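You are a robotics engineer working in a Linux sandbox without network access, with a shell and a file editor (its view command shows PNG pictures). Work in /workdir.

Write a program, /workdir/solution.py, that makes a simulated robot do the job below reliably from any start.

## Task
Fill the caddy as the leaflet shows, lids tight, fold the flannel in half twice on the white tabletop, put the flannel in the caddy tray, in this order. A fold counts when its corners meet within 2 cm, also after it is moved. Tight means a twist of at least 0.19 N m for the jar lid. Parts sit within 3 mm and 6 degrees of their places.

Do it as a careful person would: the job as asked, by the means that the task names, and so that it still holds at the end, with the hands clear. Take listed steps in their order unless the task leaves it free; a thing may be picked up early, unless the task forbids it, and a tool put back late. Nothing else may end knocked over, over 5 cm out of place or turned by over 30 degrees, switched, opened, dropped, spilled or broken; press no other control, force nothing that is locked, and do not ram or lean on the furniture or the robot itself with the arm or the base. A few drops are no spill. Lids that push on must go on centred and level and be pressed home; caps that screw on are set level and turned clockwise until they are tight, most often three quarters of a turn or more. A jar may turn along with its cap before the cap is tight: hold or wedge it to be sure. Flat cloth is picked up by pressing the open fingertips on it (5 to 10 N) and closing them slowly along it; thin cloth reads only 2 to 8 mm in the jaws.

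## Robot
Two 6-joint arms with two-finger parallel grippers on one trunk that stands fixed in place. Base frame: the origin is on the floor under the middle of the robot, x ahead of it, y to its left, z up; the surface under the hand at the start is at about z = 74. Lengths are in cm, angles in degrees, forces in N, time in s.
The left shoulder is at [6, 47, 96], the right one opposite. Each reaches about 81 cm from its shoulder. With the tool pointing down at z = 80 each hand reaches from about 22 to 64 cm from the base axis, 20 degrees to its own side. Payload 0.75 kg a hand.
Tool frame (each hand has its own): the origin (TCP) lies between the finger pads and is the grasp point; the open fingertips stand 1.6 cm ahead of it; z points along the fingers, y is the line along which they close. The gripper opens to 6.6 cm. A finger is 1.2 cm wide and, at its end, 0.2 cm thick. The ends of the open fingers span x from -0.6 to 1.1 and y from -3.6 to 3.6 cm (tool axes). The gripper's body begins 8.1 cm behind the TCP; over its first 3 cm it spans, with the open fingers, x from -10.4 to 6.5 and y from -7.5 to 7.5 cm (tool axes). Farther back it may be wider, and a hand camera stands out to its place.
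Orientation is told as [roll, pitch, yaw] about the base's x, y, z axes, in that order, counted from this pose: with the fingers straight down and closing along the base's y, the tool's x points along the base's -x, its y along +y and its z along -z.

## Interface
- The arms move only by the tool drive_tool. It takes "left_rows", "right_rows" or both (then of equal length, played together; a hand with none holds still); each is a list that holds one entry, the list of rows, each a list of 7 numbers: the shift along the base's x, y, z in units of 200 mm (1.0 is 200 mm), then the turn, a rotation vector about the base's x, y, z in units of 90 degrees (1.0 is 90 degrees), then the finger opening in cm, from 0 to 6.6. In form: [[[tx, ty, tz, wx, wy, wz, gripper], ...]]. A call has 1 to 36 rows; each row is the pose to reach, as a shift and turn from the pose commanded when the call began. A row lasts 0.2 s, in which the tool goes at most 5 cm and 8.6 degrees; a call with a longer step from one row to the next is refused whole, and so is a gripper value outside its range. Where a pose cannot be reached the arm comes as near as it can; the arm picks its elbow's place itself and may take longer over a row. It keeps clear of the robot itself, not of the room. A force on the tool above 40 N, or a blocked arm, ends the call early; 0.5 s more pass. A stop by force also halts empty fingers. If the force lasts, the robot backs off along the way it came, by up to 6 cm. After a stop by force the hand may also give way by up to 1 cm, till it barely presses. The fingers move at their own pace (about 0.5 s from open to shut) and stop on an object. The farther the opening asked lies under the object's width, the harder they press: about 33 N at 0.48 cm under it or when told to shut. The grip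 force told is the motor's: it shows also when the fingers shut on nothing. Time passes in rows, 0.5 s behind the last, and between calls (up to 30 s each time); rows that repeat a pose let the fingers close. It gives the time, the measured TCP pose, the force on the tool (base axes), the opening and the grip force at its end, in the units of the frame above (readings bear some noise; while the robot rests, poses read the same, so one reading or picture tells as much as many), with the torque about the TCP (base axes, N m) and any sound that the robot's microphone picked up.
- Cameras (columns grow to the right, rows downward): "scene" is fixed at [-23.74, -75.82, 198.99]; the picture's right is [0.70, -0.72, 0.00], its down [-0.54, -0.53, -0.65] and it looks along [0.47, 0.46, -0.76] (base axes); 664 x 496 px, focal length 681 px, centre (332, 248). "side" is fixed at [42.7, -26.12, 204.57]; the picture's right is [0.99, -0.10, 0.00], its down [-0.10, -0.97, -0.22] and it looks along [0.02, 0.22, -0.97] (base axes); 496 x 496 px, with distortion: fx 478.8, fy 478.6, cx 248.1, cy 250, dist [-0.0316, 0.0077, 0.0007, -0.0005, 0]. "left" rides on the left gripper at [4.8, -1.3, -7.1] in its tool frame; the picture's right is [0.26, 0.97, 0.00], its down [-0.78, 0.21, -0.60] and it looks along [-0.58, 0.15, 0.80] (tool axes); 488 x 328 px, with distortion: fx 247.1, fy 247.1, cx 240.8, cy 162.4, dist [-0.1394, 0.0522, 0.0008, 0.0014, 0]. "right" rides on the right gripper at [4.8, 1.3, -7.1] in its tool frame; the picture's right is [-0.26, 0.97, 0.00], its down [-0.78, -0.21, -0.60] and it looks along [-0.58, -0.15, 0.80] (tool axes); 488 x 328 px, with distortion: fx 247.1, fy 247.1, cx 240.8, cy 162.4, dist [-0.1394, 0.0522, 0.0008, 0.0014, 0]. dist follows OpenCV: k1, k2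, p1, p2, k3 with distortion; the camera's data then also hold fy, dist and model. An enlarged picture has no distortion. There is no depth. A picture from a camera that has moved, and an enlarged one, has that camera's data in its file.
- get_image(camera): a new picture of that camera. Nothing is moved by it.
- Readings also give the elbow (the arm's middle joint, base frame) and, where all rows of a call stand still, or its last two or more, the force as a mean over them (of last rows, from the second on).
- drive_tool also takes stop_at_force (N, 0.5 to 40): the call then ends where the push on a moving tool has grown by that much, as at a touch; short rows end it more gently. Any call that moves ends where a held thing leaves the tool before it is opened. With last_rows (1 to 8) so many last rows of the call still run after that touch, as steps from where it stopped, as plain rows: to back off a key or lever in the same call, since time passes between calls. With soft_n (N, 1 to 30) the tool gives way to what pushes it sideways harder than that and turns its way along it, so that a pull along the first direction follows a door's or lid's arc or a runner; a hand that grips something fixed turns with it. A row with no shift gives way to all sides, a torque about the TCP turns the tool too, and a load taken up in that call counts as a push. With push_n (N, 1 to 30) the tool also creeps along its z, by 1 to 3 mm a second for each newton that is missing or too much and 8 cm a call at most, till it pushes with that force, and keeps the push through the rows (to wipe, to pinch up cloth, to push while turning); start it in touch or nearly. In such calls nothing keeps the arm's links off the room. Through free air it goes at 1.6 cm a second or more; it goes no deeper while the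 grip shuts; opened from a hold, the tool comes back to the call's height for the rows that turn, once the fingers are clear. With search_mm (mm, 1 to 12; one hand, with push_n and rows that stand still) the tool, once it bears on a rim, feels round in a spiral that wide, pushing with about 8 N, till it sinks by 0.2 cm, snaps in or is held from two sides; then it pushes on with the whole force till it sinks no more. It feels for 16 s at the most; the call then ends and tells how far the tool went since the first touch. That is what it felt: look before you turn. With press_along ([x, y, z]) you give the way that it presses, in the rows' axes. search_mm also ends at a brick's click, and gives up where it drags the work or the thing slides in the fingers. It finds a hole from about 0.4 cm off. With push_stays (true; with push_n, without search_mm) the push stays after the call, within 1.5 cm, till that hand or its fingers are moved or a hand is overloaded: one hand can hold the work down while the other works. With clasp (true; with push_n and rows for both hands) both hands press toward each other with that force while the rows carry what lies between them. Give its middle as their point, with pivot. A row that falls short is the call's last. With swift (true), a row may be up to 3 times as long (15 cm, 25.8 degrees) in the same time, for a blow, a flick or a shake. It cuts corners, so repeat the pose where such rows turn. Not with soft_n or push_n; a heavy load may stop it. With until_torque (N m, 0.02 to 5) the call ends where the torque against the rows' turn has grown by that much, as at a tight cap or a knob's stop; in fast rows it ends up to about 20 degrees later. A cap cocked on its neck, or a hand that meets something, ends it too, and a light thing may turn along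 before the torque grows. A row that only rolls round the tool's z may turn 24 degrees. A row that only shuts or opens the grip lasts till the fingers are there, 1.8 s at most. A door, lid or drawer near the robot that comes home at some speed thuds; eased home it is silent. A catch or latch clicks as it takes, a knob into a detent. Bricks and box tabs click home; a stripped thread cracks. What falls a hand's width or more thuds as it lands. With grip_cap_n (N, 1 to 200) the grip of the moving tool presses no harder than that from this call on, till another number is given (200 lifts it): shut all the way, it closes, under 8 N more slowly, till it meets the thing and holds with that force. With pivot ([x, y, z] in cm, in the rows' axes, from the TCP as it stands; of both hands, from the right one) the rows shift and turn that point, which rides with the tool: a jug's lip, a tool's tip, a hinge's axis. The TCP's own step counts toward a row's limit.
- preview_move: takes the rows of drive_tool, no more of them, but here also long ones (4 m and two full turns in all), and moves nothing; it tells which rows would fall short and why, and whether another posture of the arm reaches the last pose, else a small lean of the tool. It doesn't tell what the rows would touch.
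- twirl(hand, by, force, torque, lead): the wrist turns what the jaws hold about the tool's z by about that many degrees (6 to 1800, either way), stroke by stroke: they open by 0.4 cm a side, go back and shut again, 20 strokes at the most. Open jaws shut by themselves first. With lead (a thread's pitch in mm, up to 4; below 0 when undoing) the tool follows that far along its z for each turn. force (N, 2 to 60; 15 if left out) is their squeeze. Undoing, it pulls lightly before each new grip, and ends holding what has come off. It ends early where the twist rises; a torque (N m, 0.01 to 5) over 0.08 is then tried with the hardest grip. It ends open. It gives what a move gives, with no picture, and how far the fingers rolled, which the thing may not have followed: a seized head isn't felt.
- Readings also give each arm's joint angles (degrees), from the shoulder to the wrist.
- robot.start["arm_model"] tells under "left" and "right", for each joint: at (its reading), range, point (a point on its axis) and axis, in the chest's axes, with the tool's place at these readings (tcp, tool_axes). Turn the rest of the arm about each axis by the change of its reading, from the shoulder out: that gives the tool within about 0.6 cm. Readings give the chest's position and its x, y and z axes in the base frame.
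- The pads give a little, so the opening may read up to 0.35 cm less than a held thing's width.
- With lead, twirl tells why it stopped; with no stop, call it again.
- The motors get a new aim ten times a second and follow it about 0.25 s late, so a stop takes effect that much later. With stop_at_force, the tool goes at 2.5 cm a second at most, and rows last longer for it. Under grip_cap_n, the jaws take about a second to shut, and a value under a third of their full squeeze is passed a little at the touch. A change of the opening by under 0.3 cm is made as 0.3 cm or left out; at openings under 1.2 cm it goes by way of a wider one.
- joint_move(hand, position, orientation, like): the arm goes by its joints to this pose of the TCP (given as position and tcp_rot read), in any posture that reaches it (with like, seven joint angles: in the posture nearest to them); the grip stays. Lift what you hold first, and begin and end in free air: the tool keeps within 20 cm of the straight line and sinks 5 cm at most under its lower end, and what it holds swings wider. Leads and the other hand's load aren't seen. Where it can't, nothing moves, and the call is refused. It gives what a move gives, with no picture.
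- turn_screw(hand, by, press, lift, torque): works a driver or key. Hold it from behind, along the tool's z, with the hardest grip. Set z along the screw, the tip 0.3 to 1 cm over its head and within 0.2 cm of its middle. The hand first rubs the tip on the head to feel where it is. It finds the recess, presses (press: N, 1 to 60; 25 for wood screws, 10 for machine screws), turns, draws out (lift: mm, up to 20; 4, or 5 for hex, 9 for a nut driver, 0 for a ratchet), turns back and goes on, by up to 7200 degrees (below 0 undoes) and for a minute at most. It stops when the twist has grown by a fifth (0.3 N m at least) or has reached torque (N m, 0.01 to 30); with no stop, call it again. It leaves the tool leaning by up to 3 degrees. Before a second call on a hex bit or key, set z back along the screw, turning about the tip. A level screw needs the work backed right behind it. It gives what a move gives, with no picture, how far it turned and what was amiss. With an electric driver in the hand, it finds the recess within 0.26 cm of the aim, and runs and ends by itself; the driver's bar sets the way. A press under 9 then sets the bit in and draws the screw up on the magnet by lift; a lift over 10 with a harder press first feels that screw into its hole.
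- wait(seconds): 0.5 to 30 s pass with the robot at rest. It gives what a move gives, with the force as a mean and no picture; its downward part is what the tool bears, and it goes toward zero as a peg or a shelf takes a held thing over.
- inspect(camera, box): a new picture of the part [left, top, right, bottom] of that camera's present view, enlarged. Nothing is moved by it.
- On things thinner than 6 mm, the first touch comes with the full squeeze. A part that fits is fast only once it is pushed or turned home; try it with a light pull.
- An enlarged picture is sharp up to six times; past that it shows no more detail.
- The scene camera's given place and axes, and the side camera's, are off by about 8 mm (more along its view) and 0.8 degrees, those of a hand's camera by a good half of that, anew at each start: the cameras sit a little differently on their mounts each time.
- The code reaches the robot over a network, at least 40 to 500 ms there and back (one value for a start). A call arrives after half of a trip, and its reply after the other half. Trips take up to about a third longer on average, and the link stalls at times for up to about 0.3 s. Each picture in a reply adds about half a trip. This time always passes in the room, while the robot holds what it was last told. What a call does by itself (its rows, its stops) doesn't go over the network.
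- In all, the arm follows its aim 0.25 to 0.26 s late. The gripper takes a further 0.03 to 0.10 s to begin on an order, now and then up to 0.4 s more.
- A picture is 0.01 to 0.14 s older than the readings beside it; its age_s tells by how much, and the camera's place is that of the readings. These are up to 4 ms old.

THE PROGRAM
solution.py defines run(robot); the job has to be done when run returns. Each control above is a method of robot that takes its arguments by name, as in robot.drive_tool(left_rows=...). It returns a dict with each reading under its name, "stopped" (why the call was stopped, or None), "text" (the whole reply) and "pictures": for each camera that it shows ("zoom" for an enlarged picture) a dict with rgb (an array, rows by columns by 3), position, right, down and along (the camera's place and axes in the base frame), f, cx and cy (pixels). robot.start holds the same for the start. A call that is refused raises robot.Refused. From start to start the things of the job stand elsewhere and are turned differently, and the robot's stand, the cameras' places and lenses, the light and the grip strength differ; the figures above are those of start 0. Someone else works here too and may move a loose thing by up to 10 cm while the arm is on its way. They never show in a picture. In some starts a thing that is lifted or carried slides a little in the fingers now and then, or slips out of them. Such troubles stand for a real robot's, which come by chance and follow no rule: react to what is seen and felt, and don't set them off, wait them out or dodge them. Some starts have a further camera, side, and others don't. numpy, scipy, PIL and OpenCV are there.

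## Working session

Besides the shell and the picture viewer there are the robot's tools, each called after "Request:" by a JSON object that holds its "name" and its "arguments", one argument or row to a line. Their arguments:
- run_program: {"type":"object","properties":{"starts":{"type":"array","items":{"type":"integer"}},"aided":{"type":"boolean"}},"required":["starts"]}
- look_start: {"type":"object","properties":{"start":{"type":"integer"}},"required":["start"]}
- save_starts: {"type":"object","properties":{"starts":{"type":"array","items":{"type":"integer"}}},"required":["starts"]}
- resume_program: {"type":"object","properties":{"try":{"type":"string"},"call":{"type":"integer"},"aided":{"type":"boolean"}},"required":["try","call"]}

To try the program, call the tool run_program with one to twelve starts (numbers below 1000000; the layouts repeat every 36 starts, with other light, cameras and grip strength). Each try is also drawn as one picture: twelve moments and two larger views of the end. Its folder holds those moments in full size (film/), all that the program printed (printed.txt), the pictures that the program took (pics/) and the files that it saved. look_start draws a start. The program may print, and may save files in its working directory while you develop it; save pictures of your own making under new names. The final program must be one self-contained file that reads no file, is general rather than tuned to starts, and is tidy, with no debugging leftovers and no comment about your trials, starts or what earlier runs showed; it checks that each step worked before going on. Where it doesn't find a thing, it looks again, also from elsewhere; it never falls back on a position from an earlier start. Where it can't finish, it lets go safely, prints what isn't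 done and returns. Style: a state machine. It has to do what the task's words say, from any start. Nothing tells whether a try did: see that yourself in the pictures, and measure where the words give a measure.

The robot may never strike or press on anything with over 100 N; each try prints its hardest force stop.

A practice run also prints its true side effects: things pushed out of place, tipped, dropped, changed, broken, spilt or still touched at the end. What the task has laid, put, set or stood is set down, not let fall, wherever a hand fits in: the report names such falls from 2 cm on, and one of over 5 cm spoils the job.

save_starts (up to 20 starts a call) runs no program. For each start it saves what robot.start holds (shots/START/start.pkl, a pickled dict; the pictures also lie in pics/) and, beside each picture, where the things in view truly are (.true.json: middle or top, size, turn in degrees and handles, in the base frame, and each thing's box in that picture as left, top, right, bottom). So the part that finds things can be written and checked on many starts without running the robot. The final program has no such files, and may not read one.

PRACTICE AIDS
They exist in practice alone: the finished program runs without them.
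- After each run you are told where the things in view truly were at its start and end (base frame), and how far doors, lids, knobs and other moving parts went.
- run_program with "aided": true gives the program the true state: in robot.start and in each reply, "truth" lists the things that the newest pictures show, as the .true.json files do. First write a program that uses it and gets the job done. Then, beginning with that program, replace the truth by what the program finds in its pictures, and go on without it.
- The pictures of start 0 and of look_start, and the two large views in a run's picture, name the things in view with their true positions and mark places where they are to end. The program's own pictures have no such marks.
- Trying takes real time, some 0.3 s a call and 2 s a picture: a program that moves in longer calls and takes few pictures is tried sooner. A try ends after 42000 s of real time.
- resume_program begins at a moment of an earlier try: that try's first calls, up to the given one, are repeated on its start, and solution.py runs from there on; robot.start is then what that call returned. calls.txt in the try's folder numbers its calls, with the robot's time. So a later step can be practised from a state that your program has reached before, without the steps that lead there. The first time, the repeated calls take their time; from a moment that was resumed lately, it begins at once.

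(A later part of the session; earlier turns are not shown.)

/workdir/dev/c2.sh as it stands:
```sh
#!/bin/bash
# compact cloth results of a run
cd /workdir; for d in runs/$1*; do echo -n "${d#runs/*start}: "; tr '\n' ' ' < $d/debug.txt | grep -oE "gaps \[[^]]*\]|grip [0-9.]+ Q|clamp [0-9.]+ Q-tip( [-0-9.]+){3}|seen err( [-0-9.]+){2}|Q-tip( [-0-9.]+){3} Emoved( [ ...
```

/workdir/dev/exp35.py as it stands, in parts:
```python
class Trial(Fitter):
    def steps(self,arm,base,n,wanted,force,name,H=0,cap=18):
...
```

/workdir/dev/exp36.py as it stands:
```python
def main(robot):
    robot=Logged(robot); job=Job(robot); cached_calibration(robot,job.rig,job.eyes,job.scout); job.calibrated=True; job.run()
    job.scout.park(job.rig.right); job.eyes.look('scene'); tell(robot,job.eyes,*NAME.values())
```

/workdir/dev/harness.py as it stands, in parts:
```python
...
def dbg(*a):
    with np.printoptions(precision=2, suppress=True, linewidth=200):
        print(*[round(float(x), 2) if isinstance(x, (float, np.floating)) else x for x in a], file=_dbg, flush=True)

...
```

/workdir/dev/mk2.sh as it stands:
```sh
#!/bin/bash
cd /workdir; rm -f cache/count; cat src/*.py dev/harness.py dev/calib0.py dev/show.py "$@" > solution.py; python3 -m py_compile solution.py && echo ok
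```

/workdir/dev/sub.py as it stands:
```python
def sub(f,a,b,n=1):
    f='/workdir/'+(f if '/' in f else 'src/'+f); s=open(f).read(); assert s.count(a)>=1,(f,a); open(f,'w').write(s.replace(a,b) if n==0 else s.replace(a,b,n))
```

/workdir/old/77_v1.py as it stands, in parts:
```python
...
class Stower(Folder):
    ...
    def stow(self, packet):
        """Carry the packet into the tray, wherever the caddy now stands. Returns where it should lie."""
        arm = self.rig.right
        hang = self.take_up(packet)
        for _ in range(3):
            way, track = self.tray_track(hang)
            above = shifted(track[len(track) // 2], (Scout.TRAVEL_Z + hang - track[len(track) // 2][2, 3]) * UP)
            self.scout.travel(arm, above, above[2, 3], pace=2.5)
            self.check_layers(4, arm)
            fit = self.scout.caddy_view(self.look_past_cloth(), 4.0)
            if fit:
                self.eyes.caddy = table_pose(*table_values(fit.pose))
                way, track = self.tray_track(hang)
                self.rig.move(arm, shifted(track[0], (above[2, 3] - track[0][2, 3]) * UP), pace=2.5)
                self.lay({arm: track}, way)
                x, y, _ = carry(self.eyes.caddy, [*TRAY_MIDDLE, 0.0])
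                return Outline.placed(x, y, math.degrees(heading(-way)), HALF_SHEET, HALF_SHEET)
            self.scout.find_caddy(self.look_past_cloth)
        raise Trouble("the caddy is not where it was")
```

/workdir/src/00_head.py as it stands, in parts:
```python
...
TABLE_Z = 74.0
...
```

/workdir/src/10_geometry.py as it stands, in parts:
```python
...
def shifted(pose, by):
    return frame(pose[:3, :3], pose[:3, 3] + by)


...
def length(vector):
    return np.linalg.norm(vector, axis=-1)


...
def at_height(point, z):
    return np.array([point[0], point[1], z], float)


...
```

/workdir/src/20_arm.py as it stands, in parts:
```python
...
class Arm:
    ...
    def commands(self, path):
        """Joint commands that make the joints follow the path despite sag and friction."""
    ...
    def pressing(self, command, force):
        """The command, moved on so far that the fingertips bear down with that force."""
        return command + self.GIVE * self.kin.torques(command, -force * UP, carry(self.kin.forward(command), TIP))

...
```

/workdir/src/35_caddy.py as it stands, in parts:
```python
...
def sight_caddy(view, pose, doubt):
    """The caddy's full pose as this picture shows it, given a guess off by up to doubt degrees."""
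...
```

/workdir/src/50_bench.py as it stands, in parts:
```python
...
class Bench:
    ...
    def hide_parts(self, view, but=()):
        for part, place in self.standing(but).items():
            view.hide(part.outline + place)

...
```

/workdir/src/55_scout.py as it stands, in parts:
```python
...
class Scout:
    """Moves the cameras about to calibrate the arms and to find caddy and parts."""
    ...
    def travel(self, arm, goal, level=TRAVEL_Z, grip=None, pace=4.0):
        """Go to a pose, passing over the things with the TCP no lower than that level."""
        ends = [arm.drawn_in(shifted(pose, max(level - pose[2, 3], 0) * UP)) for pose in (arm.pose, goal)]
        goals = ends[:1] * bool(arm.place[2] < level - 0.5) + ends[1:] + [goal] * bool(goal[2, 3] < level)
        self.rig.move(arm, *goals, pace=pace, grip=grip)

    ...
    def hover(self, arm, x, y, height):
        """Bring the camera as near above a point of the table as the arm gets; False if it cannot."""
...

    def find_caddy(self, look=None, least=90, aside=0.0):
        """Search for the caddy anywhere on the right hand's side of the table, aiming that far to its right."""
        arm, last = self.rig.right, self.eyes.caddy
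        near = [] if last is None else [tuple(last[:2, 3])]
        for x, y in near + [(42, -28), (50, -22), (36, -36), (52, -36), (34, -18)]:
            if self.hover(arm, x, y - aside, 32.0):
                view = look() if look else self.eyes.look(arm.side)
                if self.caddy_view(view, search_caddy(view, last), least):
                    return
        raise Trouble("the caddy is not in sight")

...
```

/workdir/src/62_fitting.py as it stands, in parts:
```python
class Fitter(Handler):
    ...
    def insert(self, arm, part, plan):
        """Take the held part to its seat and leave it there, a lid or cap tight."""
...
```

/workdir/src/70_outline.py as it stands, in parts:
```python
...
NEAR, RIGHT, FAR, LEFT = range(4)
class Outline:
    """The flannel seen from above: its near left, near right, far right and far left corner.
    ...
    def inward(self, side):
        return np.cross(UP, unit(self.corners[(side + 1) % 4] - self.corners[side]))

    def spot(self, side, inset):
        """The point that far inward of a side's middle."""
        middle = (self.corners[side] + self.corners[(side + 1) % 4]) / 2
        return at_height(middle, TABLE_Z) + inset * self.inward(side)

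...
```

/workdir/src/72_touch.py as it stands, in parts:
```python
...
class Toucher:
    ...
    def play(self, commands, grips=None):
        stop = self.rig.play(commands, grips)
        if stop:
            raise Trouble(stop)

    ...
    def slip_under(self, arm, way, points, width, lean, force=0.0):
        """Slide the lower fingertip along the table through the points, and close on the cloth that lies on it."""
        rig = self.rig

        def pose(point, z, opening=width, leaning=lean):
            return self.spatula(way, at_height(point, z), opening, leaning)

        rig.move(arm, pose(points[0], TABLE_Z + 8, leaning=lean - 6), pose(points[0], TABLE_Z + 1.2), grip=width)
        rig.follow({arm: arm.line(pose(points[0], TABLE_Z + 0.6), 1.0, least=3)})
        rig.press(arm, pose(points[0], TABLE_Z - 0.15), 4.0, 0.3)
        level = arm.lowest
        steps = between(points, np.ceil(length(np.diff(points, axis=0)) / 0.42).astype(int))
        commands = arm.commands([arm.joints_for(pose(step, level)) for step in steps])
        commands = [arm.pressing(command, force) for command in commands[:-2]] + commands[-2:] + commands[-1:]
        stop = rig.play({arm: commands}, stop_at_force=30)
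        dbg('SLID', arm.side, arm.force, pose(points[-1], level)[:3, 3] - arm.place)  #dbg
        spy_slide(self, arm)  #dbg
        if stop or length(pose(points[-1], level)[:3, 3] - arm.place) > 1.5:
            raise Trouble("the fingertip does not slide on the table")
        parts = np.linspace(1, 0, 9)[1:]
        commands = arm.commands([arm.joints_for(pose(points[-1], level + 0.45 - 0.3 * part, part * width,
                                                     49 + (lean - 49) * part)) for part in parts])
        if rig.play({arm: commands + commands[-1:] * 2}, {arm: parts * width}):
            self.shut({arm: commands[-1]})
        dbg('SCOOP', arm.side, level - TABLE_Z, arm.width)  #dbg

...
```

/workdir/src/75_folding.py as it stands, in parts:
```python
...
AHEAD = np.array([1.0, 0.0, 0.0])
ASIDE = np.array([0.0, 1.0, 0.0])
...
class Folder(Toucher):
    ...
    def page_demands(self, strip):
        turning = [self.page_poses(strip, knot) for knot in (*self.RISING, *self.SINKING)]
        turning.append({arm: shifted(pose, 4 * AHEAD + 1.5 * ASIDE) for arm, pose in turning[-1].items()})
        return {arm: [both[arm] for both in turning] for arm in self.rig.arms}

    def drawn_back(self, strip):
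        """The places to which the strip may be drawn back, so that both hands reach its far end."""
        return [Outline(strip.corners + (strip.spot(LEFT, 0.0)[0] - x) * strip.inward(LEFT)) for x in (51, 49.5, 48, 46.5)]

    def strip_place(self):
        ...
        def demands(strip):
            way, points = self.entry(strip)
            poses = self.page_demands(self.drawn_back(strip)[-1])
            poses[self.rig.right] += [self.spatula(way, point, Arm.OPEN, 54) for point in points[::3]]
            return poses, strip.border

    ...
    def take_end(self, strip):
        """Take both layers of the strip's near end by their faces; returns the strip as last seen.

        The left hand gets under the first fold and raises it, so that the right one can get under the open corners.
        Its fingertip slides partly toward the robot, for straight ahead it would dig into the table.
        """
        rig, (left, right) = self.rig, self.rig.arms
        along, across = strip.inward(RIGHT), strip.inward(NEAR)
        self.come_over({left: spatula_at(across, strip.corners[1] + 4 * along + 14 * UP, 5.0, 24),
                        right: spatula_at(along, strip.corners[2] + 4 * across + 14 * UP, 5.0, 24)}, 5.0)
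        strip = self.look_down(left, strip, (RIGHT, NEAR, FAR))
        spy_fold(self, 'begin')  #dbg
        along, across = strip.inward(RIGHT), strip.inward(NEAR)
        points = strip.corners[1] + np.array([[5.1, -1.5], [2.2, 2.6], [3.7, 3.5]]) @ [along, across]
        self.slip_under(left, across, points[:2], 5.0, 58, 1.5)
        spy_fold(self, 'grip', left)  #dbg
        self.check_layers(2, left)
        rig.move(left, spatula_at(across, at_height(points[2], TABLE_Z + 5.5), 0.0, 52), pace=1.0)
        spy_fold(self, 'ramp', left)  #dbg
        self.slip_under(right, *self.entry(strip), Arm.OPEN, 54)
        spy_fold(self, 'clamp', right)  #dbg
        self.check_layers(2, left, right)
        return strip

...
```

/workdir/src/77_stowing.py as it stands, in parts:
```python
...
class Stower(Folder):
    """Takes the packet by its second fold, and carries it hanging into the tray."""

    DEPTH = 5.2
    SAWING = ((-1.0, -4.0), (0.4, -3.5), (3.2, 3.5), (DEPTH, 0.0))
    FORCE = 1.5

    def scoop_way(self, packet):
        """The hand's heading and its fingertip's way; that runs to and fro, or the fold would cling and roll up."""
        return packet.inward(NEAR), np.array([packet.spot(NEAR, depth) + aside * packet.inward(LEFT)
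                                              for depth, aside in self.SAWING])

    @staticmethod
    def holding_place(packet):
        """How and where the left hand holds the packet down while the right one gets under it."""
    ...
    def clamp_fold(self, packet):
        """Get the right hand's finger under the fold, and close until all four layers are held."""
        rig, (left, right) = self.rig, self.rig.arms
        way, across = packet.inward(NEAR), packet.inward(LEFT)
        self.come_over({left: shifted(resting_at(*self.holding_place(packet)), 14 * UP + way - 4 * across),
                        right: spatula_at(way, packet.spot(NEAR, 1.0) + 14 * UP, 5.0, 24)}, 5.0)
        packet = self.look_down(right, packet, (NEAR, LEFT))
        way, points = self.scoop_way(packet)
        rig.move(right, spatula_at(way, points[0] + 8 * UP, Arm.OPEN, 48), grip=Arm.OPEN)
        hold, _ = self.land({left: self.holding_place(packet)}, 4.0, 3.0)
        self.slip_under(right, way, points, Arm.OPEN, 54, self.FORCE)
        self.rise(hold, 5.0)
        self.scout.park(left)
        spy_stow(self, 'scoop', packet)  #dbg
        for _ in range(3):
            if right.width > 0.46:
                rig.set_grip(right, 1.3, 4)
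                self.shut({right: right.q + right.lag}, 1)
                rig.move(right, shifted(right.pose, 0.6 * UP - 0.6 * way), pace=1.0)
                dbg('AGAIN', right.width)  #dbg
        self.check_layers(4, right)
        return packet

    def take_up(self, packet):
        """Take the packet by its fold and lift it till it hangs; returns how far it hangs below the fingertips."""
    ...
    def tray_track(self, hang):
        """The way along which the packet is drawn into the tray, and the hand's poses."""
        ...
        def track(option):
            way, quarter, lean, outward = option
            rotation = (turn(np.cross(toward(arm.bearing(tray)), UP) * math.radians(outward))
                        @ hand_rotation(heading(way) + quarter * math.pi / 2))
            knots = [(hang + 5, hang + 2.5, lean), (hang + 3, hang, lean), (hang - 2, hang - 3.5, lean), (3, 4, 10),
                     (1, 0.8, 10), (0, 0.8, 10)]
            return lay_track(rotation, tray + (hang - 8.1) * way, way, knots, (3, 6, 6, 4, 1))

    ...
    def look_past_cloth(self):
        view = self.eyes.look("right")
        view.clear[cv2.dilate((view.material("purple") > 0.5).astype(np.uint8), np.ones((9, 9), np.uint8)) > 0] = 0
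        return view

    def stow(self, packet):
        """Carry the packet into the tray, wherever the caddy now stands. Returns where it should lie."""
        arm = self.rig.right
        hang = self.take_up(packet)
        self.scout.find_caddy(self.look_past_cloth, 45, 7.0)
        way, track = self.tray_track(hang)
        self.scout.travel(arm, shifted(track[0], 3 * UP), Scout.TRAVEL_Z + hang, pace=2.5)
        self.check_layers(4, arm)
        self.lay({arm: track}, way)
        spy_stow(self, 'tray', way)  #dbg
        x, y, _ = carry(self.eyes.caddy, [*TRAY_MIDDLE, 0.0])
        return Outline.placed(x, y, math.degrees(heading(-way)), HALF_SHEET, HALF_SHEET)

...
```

```bash
cd /workdir && python3 - <<'P'
import sys; sys.path.insert(0,'dev')
from sub import sub
sub('72_touch.py','''        commands = [arm.pressing(command, force) for command in commands[:-2]] + commands[-2:] + commands[-1:]
        stop = rig.play({arm: commands}, stop_at_force=30)
''','''        forces = np.interp((steps - steps[0]) @ way, (2.0, 3.5), (force, -1.0))
        stop = rig.play({arm: [arm.pressing(*row) for row in zip(commands, forces)] + commands[-1:]})
''')
sub('72_touch.py','''- arm.place) > 1.5:''','''- arm.place) > 2.0:''')
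sub('75_folding.py','''np.array([[5.1, -1.5], [2.2, 2.6], [3.7, 3.5]]) @ [along, across]
        self.slip_under(left, across, points[:2], 5.0, 58, 1.5)''','''np.array([[8.5, -1.2], [6.0, 1.2], [2.2, 2.6], [3.7, 3.5]]) @ [along, across]
        self.slip_under(left, across, points[:3], 5.0, 58, 1.5)''')
sub('75_folding.py','at_height(points[2], TABLE_Z + 5.5)','at_height(points[3], TABLE_Z + 5.5)')
sub('75_folding.py','''        turning.append({arm: shifted(pose, 4 * AHEAD + 1.5 * ASIDE) for arm, pose in turning[-1].items()})''','''        turning.append({arm: shifted(pose, -4.5 * strip.inward(LEFT)) for arm, pose in turning[-1].items()})''')
sub('75_folding.py','''        return [Outline(strip.corners + (strip.spot(LEFT, 0.0)[0] - x) * strip.inward(LEFT)) for x in (51, 49.5, 48, 46.5)]''','''        return [Outline(strip.corners + (strip.spot(LEFT, 0.0)[0] - x) * strip.inward(LEFT))
                for x in (51, 49.5, 48, 46.5, 45)]''')
sub('75_folding.py','self.page_demands(self.drawn_back(strip)[-1])','self.page_demands(self.drawn_back(strip)[-2])')
sub('77_stowing.py','''    FORCE = 1.5
''','')
sub('77_stowing.py','54, self.FORCE)','54, 1.5)')
sub('77_stowing.py','''tray + (hang - 8.1) * way, way''','''tray + (hang - 8.5) * way - 0.4 * rotation[:, 0], way''')
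sub('77_stowing.py','''        hang = self.take_up(packet)
        self.scout.find_caddy(self.look_past_cloth, 45, 7.0)
        way, track = self.tray_track(hang)
''','''        self.scout.find_caddy(self.look_past_cloth)
        hang = self.take_up(packet)
        lifted = arm.pose
        try:
            self.scout.hover(arm, *(self.eyes.caddy[:2, 3] - (0, 7)), 32.0)
            if not self.scout.caddy_unmoved(self.look_past_cloth()):
                self.scout.find_caddy(self.look_past_cloth, 35, 7.0)
            way, track = self.tray_track(hang)
        except Trouble:
            self.scout.travel(arm, lifted, Scout.TRAVEL_Z + hang, pace=2.5)
            raise
''')
sub('55_scout.py','''    def find_caddy(self''','''    def caddy_unmoved(self, view):
        self.bench.hide_parts(view)
        fit = sight_caddy(view, self.eyes.caddy, 1.0)
        dbg('unmoved', fit.support, fit.count, fit.pose[:3, 3] - self.eyes.caddy[:3, 3])  #dbg
        return fit.support > 0.7 and fit.count > 12 and length(fit.pose[:2, 3] - self.eyes.caddy[:2, 3]) < 2.0

    def find_caddy(self''')
P
dev/mk2.sh dev/exp36.py; cd /tmp && python3 /workdir/dev/tq17.py > /tmp/q17.txt 2>&1; grep -v HANDS /tmp/q17.txt | awk '{$1=$1};1' | sed -E 's/\[\[.*\]\] body.obst.room.*//; s/ P stay//' | tr '\n' ';' | cut -c1-1200
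```

```text
ok
0 B 2.0 E 51.0 ;1 B 0.0 E 51.0 ;2 B 5.0 E 49.5 ;3 B 4.0 E 51.0 ;4 B 0.0 E 51.0 ;5 B 5.0 E 49.5 ;6 B 5.0 E 49.5 ;7 B 3.0 E 51.0 ;8 B 3.0 E 51.0 ;9 B 0.0 E 51.0 ;10 B 1.0 E 51.0 ;11 B 0.0 E 51.0 ;12 B 4.0 E 51.0 ;13 B 1.0 E 51.0 ;REACH right [42.2 4.8 90.7] [ 61. 56. 31. -21. 79. -32.];14 B 9.0 E 46.5 P [47. 5. 5.] ;15 B 0.0 E 51.0 ;16 B 0.0 E 51.0 ;17 B 0.0 E 51.0 ;18 B 0.0 E 51.0 ;19 B 2.0 E 51.0 ;20 B 0.0 E 51.0 ;21 B 4.0 E 51.0 ;22 B 4.0 E 51.0 ;23 B 2.0 E 51.0 ;REACH right [47.7 0.7 92.2] [ 48. 54. 31. 2. 78. -43.];REACH right [48.3 0.7 92.1] [ 48. 55. 29. 2. 79. -43.];REACH right [48.2 0.8 92.8] [ 48. 53. 33. 2. 76. -43.];REACH right [48.2 0.8 89.6] [ 48. 55. 34. 2. 74. -44.];REACH right [42.2 4.8 90.7] [ 61. 56. 31. -21. 79. -32.];24 B 8.0 E 46.5 P [47. 5. 5.] ;25 B 0.0 E 51.0 ;26 B 0.0 E 51.0 ;27 B 0.0 E 51.0 ;28 B 3.0 E 51.0 ;29 B 2.0 E 51.0 ;30 B 2.0 E 51.0 ;31 B 2.0 E 51.0 ;32 B 4.0 E 51.0 ;33 B 0.0 E 51.0 ;34 B 3.0 E 51.0 ;35 B 3.0 E 51.0 ;
```

```bash
cd /workdir && sed -i 's/self.scout.find_caddy(self.look_past_cloth)$/self.scout.find_caddy(self.look_past_cloth, 60)/' src/77_stowing.py && dev/mk2.sh dev/exp36.py
```

```text
ok
```

Request:
{"name": "run_program", "arguments": {
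  "starts": [3600,3601,3614,3615,3608,3609,3610,3624,3626,3629,3630,3631],
  "aided": true
}}

```text
start 3600: the program ran to its end; ended at 857 s after 490 calls; force stops 0; side effects: none; picture: runs/146_start3600/film.png
truly, at the start (base frame, cm): caddy middle [44.4, -29.0, 75.5], turned -68.0 degrees; soaking jar middle [36.8, 34.5, 76.8], turned 49.0 degrees; ring sieve middle [37.9, 56.6, 76.3], turned -4.0 degrees; silver wash bottle middle [39.3, 24.6, 78.5], turned 122.0 degrees; eye loupe middle [27.8, 15.1, 76.2], turned 4.0 degrees; ring brush middle [43.7, 37.4, 78.5], turned -106.0 degrees; jar lid middle [26.2, 40.6, 74.7], turned 100.0 degrees; bottle cap middle [53.2, 44.6, 75.0], turned -69.0 degrees; flannel middle [48.2, 4.5, 74.2], its own corners [[31.9, 17.2, 74.1], [34.9, -11.2, 74.3], [64.5, -8.3, 74.1], [61.6, 20.2, 74.1]], 96% lying open; white tabletop top [56.2, 7.5, 74.0], turned -90.0 degrees; caddy tray top [48.7, -27.3, 74.8], turned -68.0 degrees
truly, at the end (base frame, cm): caddy middle [44.4, -29.0, 75.5], turned -68.0 degrees; soaking jar middle [32.7, -26.7, 77.6], turned 173.0 degrees; ring sieve middle [32.6, -26.9, 77.5], turned -168.0 degrees; silver wash bottle middle [33.6, -34.2, 79.3], turned 77.0 degrees; eye loupe middle [36.1, -40.3, 77.0], turned -10.0 degrees; ring brush middle [39.4, -35.3, 79.3], turned 154.0 degrees; jar lid middle [32.7, -26.7, 80.0], turned 83.0 degrees; bottle cap middle [33.6, -34.2, 83.4], turned -141.0 degrees; flannel middle [49.0, -27.6, 75.2], its own corners [[44.3, -36.5, 74.9], [44.7, -36.3, 75.6], [45.1, -36.2, 75.2], [44.4, -36.8, 75.0]], 26% lying open; white tabletop top [56.2, 7.5, 74.0], turned -90.0 degrees; caddy tray top [48.7, -27.3, 74.8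], turned -68.0 degrees
done

start 3601: the program ran to its end; ended at 829 s after 525 calls; force stops 0; side effects: none; picture: runs/146_start3601/film.png
truly, at the start (base frame, cm): caddy middle [43.7, -30.3, 75.5], turned -100.0 degrees; soaking jar middle [26.3, 8.3, 76.8], turned -168.0 degrees; ring sieve middle [51.5, 47.1, 76.3], turned -28.0 degrees; silver wash bottle middle [37.1, 20.5, 78.5], turned -27.0 degrees; eye loupe middle [29.1, 29.6, 76.2], turned 163.0 degrees; ring brush middle [50.3, 30.3, 78.5], turned -105.0 degrees; jar lid middle [42.0, 34.7, 74.7], turned 83.0 degrees; bottle cap middle [27.8, 22.9, 75.0], turned -66.0 degrees; flannel middle [48.2, 4.5, 74.2], its own corners [[31.9, 17.2, 74.1], [34.9, -11.2, 74.3], [64.5, -8.3, 74.1], [61.6, 20.2, 74.1]], 96% lying open; white tabletop top [56.2, 7.5, 74.0], turned -90.0 degrees; caddy tray top [48.2, -31.1, 74.8], turned -100.0 degrees
truly, at the end (base frame, cm): caddy middle [43.6, -30.3, 75.5], turned -100.0 degrees; soaking jar middle [34.7, -22.4, 77.6], turned 8.0 degrees; ring sieve middle [34.7, -22.4, 77.5], turned 83.0 degrees; silver wash bottle middle [31.6, -29.0, 79.3], turned -84.0 degrees; eye loupe middle [30.4, -35.5, 77.0], turned 108.0 degrees; ring brush middle [35.9, -33.1, 79.3], turned -100.0 degrees; jar lid middle [34.7, -22.4, 80.0], turned 46.0 degrees; bottle cap middle [31.6, -29.0, 83.4], turned -69.0 degrees; flannel middle [48.9, -31.0, 75.2], its own corners [[40.6, -36.0, 74.9], [40.2, -36.3, 75.6], [40.7, -36.7, 75.2], [40.6, -36.4, 75.0]], 26% lying open; white tabletop top [56.2, 7.5, 74.0], turned -90.0 degrees; caddy tray top [48.1, -31.1, 74.8], turned -100.0 degrees
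hand_over: no way to hand the cap over
done

start 3614: the program ran to its end; ended at 1055 s after 536 calls; force stops 0; side effects: none; picture: runs/146_start3614/film.png
truly, at the start (base frame, cm): caddy middle [39.5, -23.8, 75.5], turned 174.0 degrees; soaking jar middle [23.0, 31.6, 76.8], turned 161.0 degrees; ring sieve middle [39.6, 33.9, 76.3], turned -44.0 degrees; silver wash bottle middle [34.7, 41.0, 78.5], turned -141.0 degrees; eye loupe middle [46.8, 48.8, 76.2], turned -111.0 degrees; ring brush middle [41.1, 44.5, 78.5], turned -77.0 degrees; jar lid middle [26.5, 46.4, 74.7], turned 137.0 degrees; bottle cap middle [22.4, 11.1, 75.0], turned -45.0 degrees; flannel middle [41.9, 11.6, 74.2], its own corners [[25.8, 24.5, 74.1], [28.5, -3.8, 74.3], [58.0, -1.4, 74.1], [55.5, 27.1, 74.1]], 97% lying open; white tabletop top [51.2, 12.5, 74.0], turned -90.0 degrees; caddy tray top [39.0, -28.4, 74.8], turned 174.0 degrees; leaflet middle [71.5, 4.2, 87.3], turned -88.0 degrees
truly, at the end (base frame, cm): caddy middle [39.5, -23.8, 75.5], turned 174.0 degrees; soaking jar middle [46.8, -14.5, 77.6], turned -8.0 degrees; ring sieve middle [46.9, -14.6, 77.5], turned 160.0 degrees; silver wash bottle middle [39.9, -11.8, 79.3], turned -161.0 degrees; eye loupe middle [33.3, -11.1, 77.0], turned -123.0 degrees; ring brush middle [36.2, -16.5, 79.3], turned -135.0 degrees; jar lid middle [46.8, -14.5, 80.0], turned -47.0 degrees; bottle cap middle [39.9, -11.8, 83.4], turned 27.0 degrees; flannel middle [39.3, -28.5, 75.2], its own corners [[44.9, -36.5, 74.9], [45.5, -36.0, 75.5], [45.9, -35.7, 75.2], [45.3, -36.6, 75.0]], 27% lying open; white tabletop top [51.2, 12.5, 74.0], turned -90.0 degrees; caddy tray top [39.0, -28.4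, 74.8], turned 174.0 degrees
done

start 3615: the program ran to its end; ended at 838 s after 536 calls; force stops 0; side effects: none; picture: runs/146_start3615/film.png
truly, at the start (base frame, cm): caddy middle [40.8, -27.4, 75.5], turned 94.0 degrees; soaking jar middle [53.3, 26.9, 76.8], turned -82.0 degrees; ring sieve middle [28.7, 30.4, 76.3], turned -65.0 degrees; silver wash bottle middle [30.9, -2.3, 78.5], turned 114.0 degrees; eye loupe middle [49.2, 48.7, 76.2], turned 84.0 degrees; ring brush middle [50.5, 43.9, 78.5], turned -67.0 degrees; jar lid middle [35.7, 48.7, 74.7], turned 28.0 degrees; bottle cap middle [43.0, 26.5, 75.0], turned 8.0 degrees; flannel middle [48.2, 4.5, 74.2], its own corners [[31.9, 17.2, 74.1], [34.9, -11.2, 74.3], [64.5, -8.3, 74.1], [61.6, 20.2, 74.1]], 96% lying open; white tabletop top [56.2, 7.5, 74.0], turned -90.0 degrees; caddy tray top [36.3, -27.7, 74.8], turned 94.0 degrees
truly, at the end (base frame, cm): caddy middle [40.8, -27.4, 75.5], turned 94.0 degrees; soaking jar middle [51.2, -33.0, 77.6], turned -170.0 degrees; ring sieve middle [51.2, -32.8, 77.5], turned 135.0 degrees; silver wash bottle middle [52.7, -25.8, 79.3], turned 108.0 degrees; eye loupe middle [52.3, -19.1, 77.0], turned -52.0 degrees; ring brush middle [47.6, -22.9, 79.3], turned 169.0 degrees; jar lid middle [51.2, -33.0, 80.0], turned 68.0 degrees; bottle cap middle [52.7, -25.8, 83.4], turned -54.0 degrees; flannel middle [35.4, -28.0, 75.2], its own corners [[27.9, -34.3, 74.9], [28.7, -35.1, 75.7], [29.2, -35.3, 75.4], [27.9, -35.0, 75.1]], 26% lying open; white tabletop top [56.2, 7.5, 74.0], turned -90.0 degrees; caddy tray top [36.2, -27.7, 74.8], turned 94.0 degrees
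hand_over: the cap is not where it was
done

start 3608: the program ran to its end; ended at 924 s after 566 calls; force stops 0; side effects: none; picture: runs/146_start3608/film.png
truly, at the start (base frame, cm): caddy middle [41.1, -26.3, 75.5], turned -78.0 degrees; soaking jar middle [27.4, 19.5, 76.8], turned 53.0 degrees; ring sieve middle [46.1, 43.5, 76.3], turned 17.0 degrees; silver wash bottle middle [34.7, 32.5, 78.5], turned -56.0 degrees; eye loupe middle [42.1, 53.4, 76.2], turned 174.0 degrees; ring brush middle [36.4, 43.3, 78.5], turned -117.0 degrees; jar lid middle [45.3, 26.1, 74.7], turned 38.0 degrees; bottle cap middle [29.3, 11.3, 75.0], turned 155.0 degrees; flannel middle [48.2, 4.5, 74.2], its own corners [[31.9, 17.2, 74.1], [34.9, -11.2, 74.3], [64.5, -8.3, 74.1], [61.6, 20.2, 74.1]], 96% lying open; white tabletop top [56.2, 7.5, 74.0], turned -90.0 degrees; caddy tray top [45.6, -25.4, 74.8], turned -78.0 degrees; supply carton middle [80.5, 47.0, 79.0], turned -87.0 degrees
truly, at the end (base frame, cm): caddy middle [41.1, -26.3, 75.5], turned -78.0 degrees; soaking jar middle [29.9, -22.0, 77.6], turned -143.0 degrees; ring sieve middle [29.8, -22.0, 77.5], turned 125.0 degrees; silver wash bottle middle [29.6, -29.5, 79.3], turned -111.0 degrees; eye loupe middle [30.9, -36.0, 77.0], turned 95.0 degrees; ring brush middle [35.1, -31.7, 79.3], turned -110.0 degrees; jar lid middle [29.9, -22.0, 80.0], turned 89.0 degrees; bottle cap middle [29.6, -29.5, 83.4], turned 124.0 degrees; flannel middle [45.6, -26.0, 75.3], its own corners [[39.2, -33.5, 74.9], [39.2, -33.1, 76.3], [40.0, -33.9, 75.2], [39.3, -33.9, 75.0]], 26% lying open; white tabletop top [56.2, 7.5, 74.0], turned -90.0 degrees; caddy tray top [45.6, -25.4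, 74.8], turned -78.0 degrees
hand_over: the lid is not where it was
done

start 3609: the program ran to its end; ended at 1307 s after 679 calls; force stops 0; side effects: none; picture: runs/146_start3609/film.png
truly, at the start (base frame, cm): caddy middle [43.2, -30.4, 75.5], turned 68.0 degrees; soaking jar middle [34.2, 50.7, 76.8], turned 84.0 degrees; ring sieve middle [27.1, 32.4, 76.3], turned 25.0 degrees; silver wash bottle middle [51.3, 29.2, 78.5], turned 100.0 degrees; eye loupe middle [50.8, 36.3, 76.2], turned -110.0 degrees; ring brush middle [46.6, 45.5, 78.5], turned -60.0 degrees; jar lid middle [34.0, 21.7, 74.7], turned -101.0 degrees; bottle cap middle [27.4, 21.3, 75.0], turned 179.0 degrees; flannel middle [48.2, 4.5, 74.2], its own corners [[31.9, 17.2, 74.1], [34.9, -11.2, 74.3], [64.5, -8.3, 74.1], [61.6, 20.2, 74.1]], 96% lying open; white tabletop top [56.2, 7.5, 74.0], turned -90.0 degrees; caddy tray top [38.9, -28.7, 74.8], turned 68.0 degrees; leaflet middle [75.0, -11.6, 87.3], turned -91.0 degrees
truly, at the end (base frame, cm): caddy middle [43.2, -30.4, 75.5], turned 68.0 degrees; soaking jar middle [50.1, -40.0, 77.6], turned 146.0 degrees; ring sieve middle [50.1, -39.9, 77.5], turned 139.0 degrees; silver wash bottle middle [54.7, -34.0, 79.3], turned 4.0 degrees; eye loupe middle [57.1, -27.9, 77.0], turned 60.0 degrees; ring brush middle [51.2, -29.2, 79.3], turned 145.0 degrees; jar lid middle [50.1, -40.0, 80.0], turned -156.0 degrees; bottle cap middle [54.7, -34.0, 83.4], turned 141.0 degrees; flannel middle [39.0, -28.7, 75.5], its own corners [[31.4, -33.5, 74.9], [29.9, -33.1, 75.6], [30.4, -34.2, 75.2], [30.7, -33.3, 75.0]], 26% lying open; white tabletop top [56.2, 7.5, 74.0], turned -90.0 degrees; caddy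 tray top [38.9, -28.7, 74.8], turned 68.0 degrees
hand_over: the sieve is not where it was
done

start 3610: the program ran to its end; ended at 1101 s after 626 calls; force stops 0; side effects: none; picture: runs/146_start3610/film.png
truly, at the start (base frame, cm): caddy middle [38.7, -30.5, 75.5], turned -14.0 degrees; soaking jar middle [33.0, 36.6, 76.8], turned 60.0 degrees; ring sieve middle [40.9, 34.5, 76.3], turned 175.0 degrees; silver wash bottle middle [54.9, 27.6, 78.5], turned 88.0 degrees; eye loupe middle [36.2, 23.9, 76.2], turned 107.0 degrees; ring brush middle [39.6, 40.6, 78.5], turned -98.0 degrees; jar lid middle [48.7, 43.5, 74.7], turned 162.0 degrees; bottle cap middle [29.2, 25.9, 75.0], turned 165.0 degrees; flannel middle [48.2, 4.5, 74.2], its own corners [[31.9, 17.2, 74.1], [34.9, -11.2, 74.3], [64.5, -8.3, 74.1], [61.6, 20.2, 74.1]], 96% lying open; white tabletop top [56.2, 7.5, 74.0], turned -90.0 degrees; caddy tray top [39.8, -26.1, 74.8], turned -14.0 degrees
truly, at the end (base frame, cm): caddy middle [38.7, -30.5, 75.5], turned -14.0 degrees; soaking jar middle [30.0, -38.7, 77.6], turned 160.0 degrees; ring sieve middle [30.1, -38.9, 77.5], turned -52.0 degrees; silver wash bottle middle [36.6, -42.3, 79.3], turned 28.0 degrees; eye loupe middle [43.1, -43.9, 77.0], turned 85.0 degrees; ring brush middle [40.9, -38.3, 79.3], turned 43.0 degrees; jar lid middle [30.0, -38.7, 80.0], turned 67.0 degrees; bottle cap middle [36.6, -42.3, 83.4], turned 110.0 degrees; flannel middle [40.3, -25.8, 75.2], its own corners [[45.4, -34.6, 74.9], [44.2, -34.6, 75.6], [44.7, -34.1, 75.3], [45.7, -34.5, 75.0]], 27% lying open; white tabletop top [56.2, 7.5, 74.0], turned -90.0 degrees; caddy tray top [39.8, -26.0, 74.8], turned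 -14.0 degrees
seat: the loupe is not where it was
done

start 3624: the program ran to its end; ended at 720 s after 519 calls; force stops 0; side effects: none; picture: runs/146_start3624/film.png
truly, at the start (base frame, cm): caddy middle [41.0, -18.3, 75.5], turned -94.0 degrees; soaking jar middle [53.4, 39.1, 76.8], turned 55.0 degrees; ring sieve middle [40.0, 40.4, 76.3], turned -135.0 degrees; silver wash bottle middle [34.7, 30.1, 78.5], turned 76.0 degrees; eye loupe middle [27.0, 28.4, 76.2], turned -163.0 degrees; ring brush middle [44.6, 45.9, 78.5], turned -76.0 degrees; jar lid middle [24.5, 47.9, 74.7], turned -68.0 degrees; bottle cap middle [24.0, 10.5, 75.0], turned 90.0 degrees; flannel middle [43.2, 9.5, 74.2], its own corners [[26.9, 22.2, 74.1], [29.9, -6.2, 74.3], [59.5, -3.3, 74.1], [56.6, 25.2, 74.1]], 96% lying open; white tabletop top [51.2, 12.5, 74.0], turned -90.0 degrees; caddy tray top [45.6, -18.6, 74.8], turned -94.0 degrees; leaflet middle [72.6, -6.8, 87.3], turned -92.0 degrees
truly, at the end (base frame, cm): caddy middle [41.0, -18.3, 75.5], turned -94.0 degrees; soaking jar middle [31.4, -11.1, 77.6], turned -41.0 degrees; ring sieve middle [31.3, -11.2, 77.5], turned 38.0 degrees; silver wash bottle middle [28.9, -18.2, 79.3], turned 27.0 degrees; eye loupe middle [28.4, -24.8, 77.0], turned 152.0 degrees; ring brush middle [33.6, -21.8, 79.3], turned -91.0 degrees; jar lid middle [31.4, -11.1, 80.0], turned -35.0 degrees; bottle cap middle [28.9, -18.2, 83.4], turned 10.0 degrees; flannel middle [49.9, 11.7, 74.6], its own corners [[49.7, 26.1, 74.2], [47.5, -2.2, 74.1], [48.4, -3.0, 74.1], [50.9, 26.5, 74.1]], 38% lying open; white tabletop top [51.2, 12.5, 74.0], turned -90.0 degrees; caddy tray top [45.5, -18.6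, 74.8], turned -94.0 degrees; leaflet middle [72.6, -6.8, 87.3], turned -92.0 degrees
fold_once: a hand is out of reach
view_flannel: the flannel's outline is not in sight
view_flannel: the flannel's outline is not in sight
view_flannel: the flannel's outline is not in sight
not done: fold the flannel once, fold it again, put it in the tray

start 3626: the program ran to its end; ended at 958 s after 582 calls; force stops 0; side effects: none; picture: runs/146_start3626/film.png
truly, at the start (base frame, cm): caddy middle [47.1, -30.4, 75.5], turned -90.0 degrees; soaking jar middle [28.0, 0.3, 76.8], turned -167.0 degrees; ring sieve middle [29.7, 24.1, 76.3], turned 88.0 degrees; silver wash bottle middle [51.5, 23.5, 78.5], turned -78.0 degrees; eye loupe middle [33.5, 35.8, 76.2], turned 126.0 degrees; ring brush middle [49.9, 37.4, 78.5], turned -67.0 degrees; jar lid middle [38.0, 47.1, 74.7], turned 103.0 degrees; bottle cap middle [58.4, 37.9, 75.0], turned -174.0 degrees; flannel middle [50.4, 3.6, 74.2], its own corners [[34.5, 16.7, 74.1], [36.8, -11.7, 74.3], [66.4, -9.6, 74.1], [64.2, 19.0, 74.1]], 97% lying open; white tabletop top [56.2, 7.5, 74.0], turned -90.0 degrees; caddy tray top [51.7, -30.3, 74.8], turned -90.0 degrees
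truly, at the end (base frame, cm): caddy middle [47.0, -30.4, 75.5], turned -89.0 degrees; soaking jar middle [36.9, -24.2, 77.6], turned -171.0 degrees; ring sieve middle [36.8, -24.3, 77.5], turned 48.0 degrees; silver wash bottle middle [35.1, -31.3, 79.3], turned -144.0 degrees; eye loupe middle [35.1, -38.0, 77.0], turned 61.0 degrees; ring brush middle [40.1, -34.5, 79.3], turned -67.0 degrees; jar lid middle [36.9, -24.2, 80.0], turned -126.0 degrees; bottle cap middle [35.1, -31.3, 83.4], turned -121.0 degrees; flannel middle [51.7, -31.2, 75.2], its own corners [[44.3, -37.8, 74.9], [44.5, -37.5, 75.7], [45.0, -37.9, 75.2], [44.1, -38.2, 75.0]], 26% lying open; white tabletop top [56.2, 7.5, 74.0], turned -90.0 degrees; caddy tray top [51.6, -30.4, 74.8], turned -89.0 degrees
done

start 3629: the program ran to its end; ended at 1002 s after 579 calls; force stops 0; side effects: none; picture: runs/146_start3629/film.png
truly, at the start (base frame, cm): caddy middle [38.9, -25.7, 75.5], turned -85.0 degrees; soaking jar middle [54.9, 45.4, 76.8], turned 147.0 degrees; ring sieve middle [38.3, 35.3, 76.3], turned -93.0 degrees; silver wash bottle middle [29.9, 54.0, 78.5], turned 157.0 degrees; eye loupe middle [47.9, 24.1, 76.2], turned 46.0 degrees; ring brush middle [43.7, 31.5, 78.5], turned -112.0 degrees; jar lid middle [31.2, 26.8, 74.7], turned 2.0 degrees; bottle cap middle [38.5, 21.1, 75.0], turned -83.0 degrees; flannel middle [48.2, 4.5, 74.2], its own corners [[31.9, 17.2, 74.1], [34.9, -11.2, 74.3], [64.5, -8.3, 74.1], [61.6, 20.2, 74.1]], 96% lying open; white tabletop top [56.2, 7.5, 74.0], turned -90.0 degrees; caddy tray top [43.5, -25.2, 74.8], turned -85.0 degrees
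truly, at the end (base frame, cm): caddy middle [38.9, -25.7, 75.5], turned -85.0 degrees; soaking jar middle [28.3, -20.3, 77.6], turned -157.0 degrees; ring sieve middle [28.3, -20.5, 77.5], turned 81.0 degrees; silver wash bottle middle [27.0, -27.5, 79.3], turned 155.0 degrees; eye loupe middle [27.6, -34.2, 77.0], turned 2.0 degrees; ring brush middle [32.3, -30.3, 79.3], turned -101.0 degrees; jar lid middle [28.3, -20.3, 80.0], turned -36.0 degrees; bottle cap middle [27.0, -27.5, 83.4], turned -107.0 degrees; flannel middle [43.8, -25.5, 75.2], its own corners [[37.2, -32.8, 74.9], [36.9, -32.4, 76.0], [37.5, -32.9, 75.2], [37.0, -33.0, 75.1]], 26% lying open; white tabletop top [56.2, 7.5, 74.0], turned -90.0 degrees; caddy tray top [43.5, -25.2, 74.8], turned -85.0 degrees
done

start 3630: the program ran to its end; ended at 999 s after 559 calls; force stops 0; side effects: none; picture: runs/146_start3630/film.png
truly, at the start (base frame, cm): caddy middle [48.0, -29.3, 75.5], turned -111.0 degrees; soaking jar middle [36.5, 25.0, 76.8], turned 170.0 degrees; ring sieve middle [45.7, 22.0, 76.3], turned 159.0 degrees; silver wash bottle middle [28.8, 3.6, 78.5], turned 72.0 degrees; eye loupe middle [30.8, 51.5, 76.2], turned -13.0 degrees; ring brush middle [46.5, 43.8, 78.5], turned -119.0 degrees; jar lid middle [39.7, 38.5, 74.7], turned 161.0 degrees; bottle cap middle [32.1, -9.9, 75.0], turned 22.0 degrees; flannel middle [48.2, 4.5, 74.2], its own corners [[31.9, 17.2, 74.1], [34.9, -11.2, 74.3], [64.5, -8.3, 74.1], [61.6, 20.2, 74.1]], 96% lying open; white tabletop top [56.2, 7.5, 74.0], turned -90.0 degrees; caddy tray top [52.3, -31.0, 74.8], turned -111.0 degrees; leaflet middle [77.8, -9.6, 87.3], turned -90.0 degrees
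truly, at the end (base frame, cm): caddy middle [47.9, -29.4, 75.5], turned -111.0 degrees; soaking jar middle [40.8, -19.9, 77.6], turned 11.0 degrees; ring sieve middle [40.7, -19.7, 77.5], turned -81.0 degrees; silver wash bottle middle [36.5, -25.8, 79.3], turned 42.0 degrees; eye loupe middle [34.0, -32.1, 77.0], turned -130.0 degrees; ring brush middle [40.0, -30.7, 79.3], turned -148.0 degrees; jar lid middle [40.8, -19.9, 80.0], turned 131.0 degrees; bottle cap middle [36.5, -25.8, 83.4], turned 5.0 degrees; flannel middle [52.2, -31.4, 75.2], its own corners [[43.0, -35.0, 74.9], [43.0, -34.7, 75.6], [43.2, -35.0, 75.2], [42.7, -35.2, 75.1]], 27% lying open; white tabletop top [56.2, 7.5, 74.0], turned -90.0 degrees; caddy tray top [52.2, -31.0, 74.8], turned -111.0 degrees
done

start 3631: the program ran to its end; ended at 989 s after 555 calls; force stops 0; side effects: none; picture: runs/146_start3631/film.png
truly, at the start (base frame, cm): caddy middle [42.1, -25.6, 75.5], turned 78.0 degrees; soaking jar middle [55.6, 42.2, 76.8], turned 145.0 degrees; ring sieve middle [30.5, -1.1, 76.3], turned -7.0 degrees; silver wash bottle middle [32.0, 33.3, 78.5], turned -149.0 degrees; eye loupe middle [47.0, 26.8, 76.2], turned -152.0 degrees; ring brush middle [34.2, 41.5, 78.5], turned -96.0 degrees; jar lid middle [28.5, 40.4, 74.7], turned 180.0 degrees; bottle cap middle [27.2, 24.6, 75.0], turned 117.0 degrees; flannel middle [48.2, 4.5, 74.2], its own corners [[31.9, 17.2, 74.1], [34.9, -11.2, 74.3], [64.5, -8.3, 74.1], [61.6, 20.2, 74.1]], 96% lying open; white tabletop top [56.2, 7.5, 74.0], turned -90.0 degrees; caddy tray top [37.6, -24.7, 74.8], turned 78.0 degrees
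truly, at the end (base frame, cm): caddy middle [42.1, -25.6, 75.5], turned 78.0 degrees; soaking jar middle [50.5, -33.9, 77.6], turned -82.0 degrees; ring sieve middle [50.6, -33.8, 77.5], turned 149.0 degrees; silver wash bottle middle [54.1, -27.2, 79.3], turned 124.0 degrees; eye loupe middle [55.4, -20.8, 77.0], turned 40.0 degrees; ring brush middle [29.4, 37.7, 74.8], turned -48.0 degrees; jar lid middle [50.5, -33.9, 80.0], turned 108.0 degrees; bottle cap middle [54.1, -27.2, 83.4], turned 94.0 degrees; flannel middle [48.2, 4.5, 74.2], its own corners [[31.9, 17.2, 74.1], [34.9, -11.2, 74.3], [64.5, -8.3, 74.1], [61.6, 20.2, 74.1]], 96% lying open; white tabletop top [56.2, 7.5, 74.0], turned -90.0 degrees; caddy tray top [37.6, -24.7, 74.8], turned 78.0 degrees
hand_over: the brush is not where it was
hand_over: the brush is not in the jaws
survey: not found: brush
hand_over: the brush is not where it was
not done: seat the brush, fold the flannel once, fold it again, put it in the tray
```

```bash
cd /workdir; dev/c2.sh 146 | sed -E 's/TRAY [^|]*\|//; s/\|Q-tip[^|]*//; s/\|true[^|]*//'; for d in runs/146_*; do tr '\n' ' ' < $d/debug.txt | grep -oE "SLID left \[[^]]*\] \[[^]]*\]|grip [0-9.]+ Q [-0-9. ]*|unmoved [0-9. ]*|side [0-9. ]*" | sed -E 's/SLID left \[[^]]*\]//; s/grip [0-9.]+//' | tr '\n' '|' | tr -s ' '; echo; done
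```

```text
3600: gaps [0.4 0.4]|grip 0.28 Q|clamp 0.25 Q-tip -2.6 -1.9 2.1|seen err 0.0 -0.3|end 1.09 Q-E -0.5 0.6 0.4|scoop 0.46|tray 0.94|
3601: TROUBLE 227|gaps [0.2 0.6]|grip 0.23 Q|clamp 0.23 Q-tip -2.1 -2.8 1.9|seen err -0.1 -0.2|end 0.91 Q-E 0.4 0.0 0.4|scoop 0.35|tray 0.86|
3608: TROUBLE 157|gaps [0.5 0.5]|grip 0.25 Q|clamp 0.25 Q-tip -2.5 -1.8 2.2|seen err -0.3 -0.3|end 1.21 Q-E -1.0 -0.1 0.4|scoop 0.39|tray 1.58|
3609: TROUBLE 183|gaps [0.5 0.5]|grip 0.26 Q|clamp 0.26 Q-tip -3.6 -2.3 2.5|seen err 0.7 0.1|end 1.56 Q-E 0.8 0.6 0.3|scoop 0.40|tray 1.76|
3610: TROUBLE 360|gaps [0.3 0.4]|grip 0.27 Q|clamp 0.23 Q-tip -2.8 -2.5 2.2|seen err 0.3 0.1|end 1.28 Q-E -0.9 0.2 0.6|scoop 0.55|AGAIN|tray 1.62|
3614: gaps [0.5 0.6]|grip 0.23 Q|clamp 0.23 Q-tip -2.1 -2.2 2.4|seen err -1.1 0.0|end 1.19 Q-E 0.2 0.8 0.4|scoop 0.35|tray 1.32|
3615: TROUBLE 239|gaps [0.4 0.4]|grip 0.26 Q|clamp 0.24 Q-tip -2.6 -1.9 2.5|seen err -0.5 0.5|end 1.73 Q-E -0.0 1.2 0.5|scoop 0.30|tray 1.71|
3624: TROUBLE 422|gaps [1.2 1.3]|TROUBLE 455|gaps [1.2 1.3]|TROUBLE 485|gaps [1.2 1.3]|TROUBLE 515|
3626: gaps [0.4 0.5]|grip 0.24 Q|clamp 0.24 Q-tip -3.0 -2.6 2.0|seen err 0.4 0.7|end 1.34 Q-E -0.7 0.7 0.6|scoop 0.60|AGAIN|AGAIN|tray 1.07|
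3629: gaps [0.5 0.6]|grip 0.25 Q|clamp 0.22 Q-tip -3.2 -2.8 2.1|seen err 0.6 0.7|end 1.94 Q-E -1.1 -0.9 0.5|scoop 0.47|AGAIN|tray 1.21|
3630: gaps [0.6 0.6]|grip 0.25 Q|clamp 0.25 Q-tip -3.2 -2.6 2.6|seen err 0.5 0.4|end 0.87 Q-E -0.5 0.1 0.4|scoop 0.40|tray 0.77|
3631: TROUBLE 444|TROUBLE 484|TROUBLE 516|TROUBLE 549|
 [-0.16 0.05 0.03]| Q -0.2 0.6 |unmoved 0.8 33 |side 7.0 6.6 7.5 7.4 |
 [-0.11 0.13 -0.14]| Q 0.0 -0.3 |unmoved 0.96 44 |side 6.8 6.3 6.4 6.5 |
 [-0.21 0.16 -0.07]| Q -0.1 0.5 |unmoved 0.94 29 |side 7.8 7.1 7.8 7.8 |
 [-0.14 0.01 -0.06]| Q -0.0 0.4 |unmoved 1.0 52 |side 7.5 6.7 6.5 5.9 |
 [-0.18 0.17 -0.07]| Q -0.1 0.5 |unmoved 0.87 104 |side 7.3 6.7 6.8 7.0 |
 [-0.23 0. -0.18]| Q -0.1 -0.1 |unmoved 0.94 46 |side 7.0 6.6 7.6 7.5 |
 [-0.24 -0.05 -0.15]| Q -0.1 0.2 |unmoved 1.0 56 |side 8.0 7.6 8.8 8.8 |

 [-0.16 0.14 0.01]| Q -0.2 0.6 |unmoved 1.0 56 |side 7.3 6.8 7.7 7.5 |
 [-0.1 0.15 -0.05]| Q -0.1 0.2 |unmoved 1.0 37 |side 7.3 6.7 7.2 7.0 |
 [-0.55 -0.18 0.01]| Q -0.1 0.6 |unmoved 0.93 50 |side 7.4 7.1 7.5 7.3 |
```

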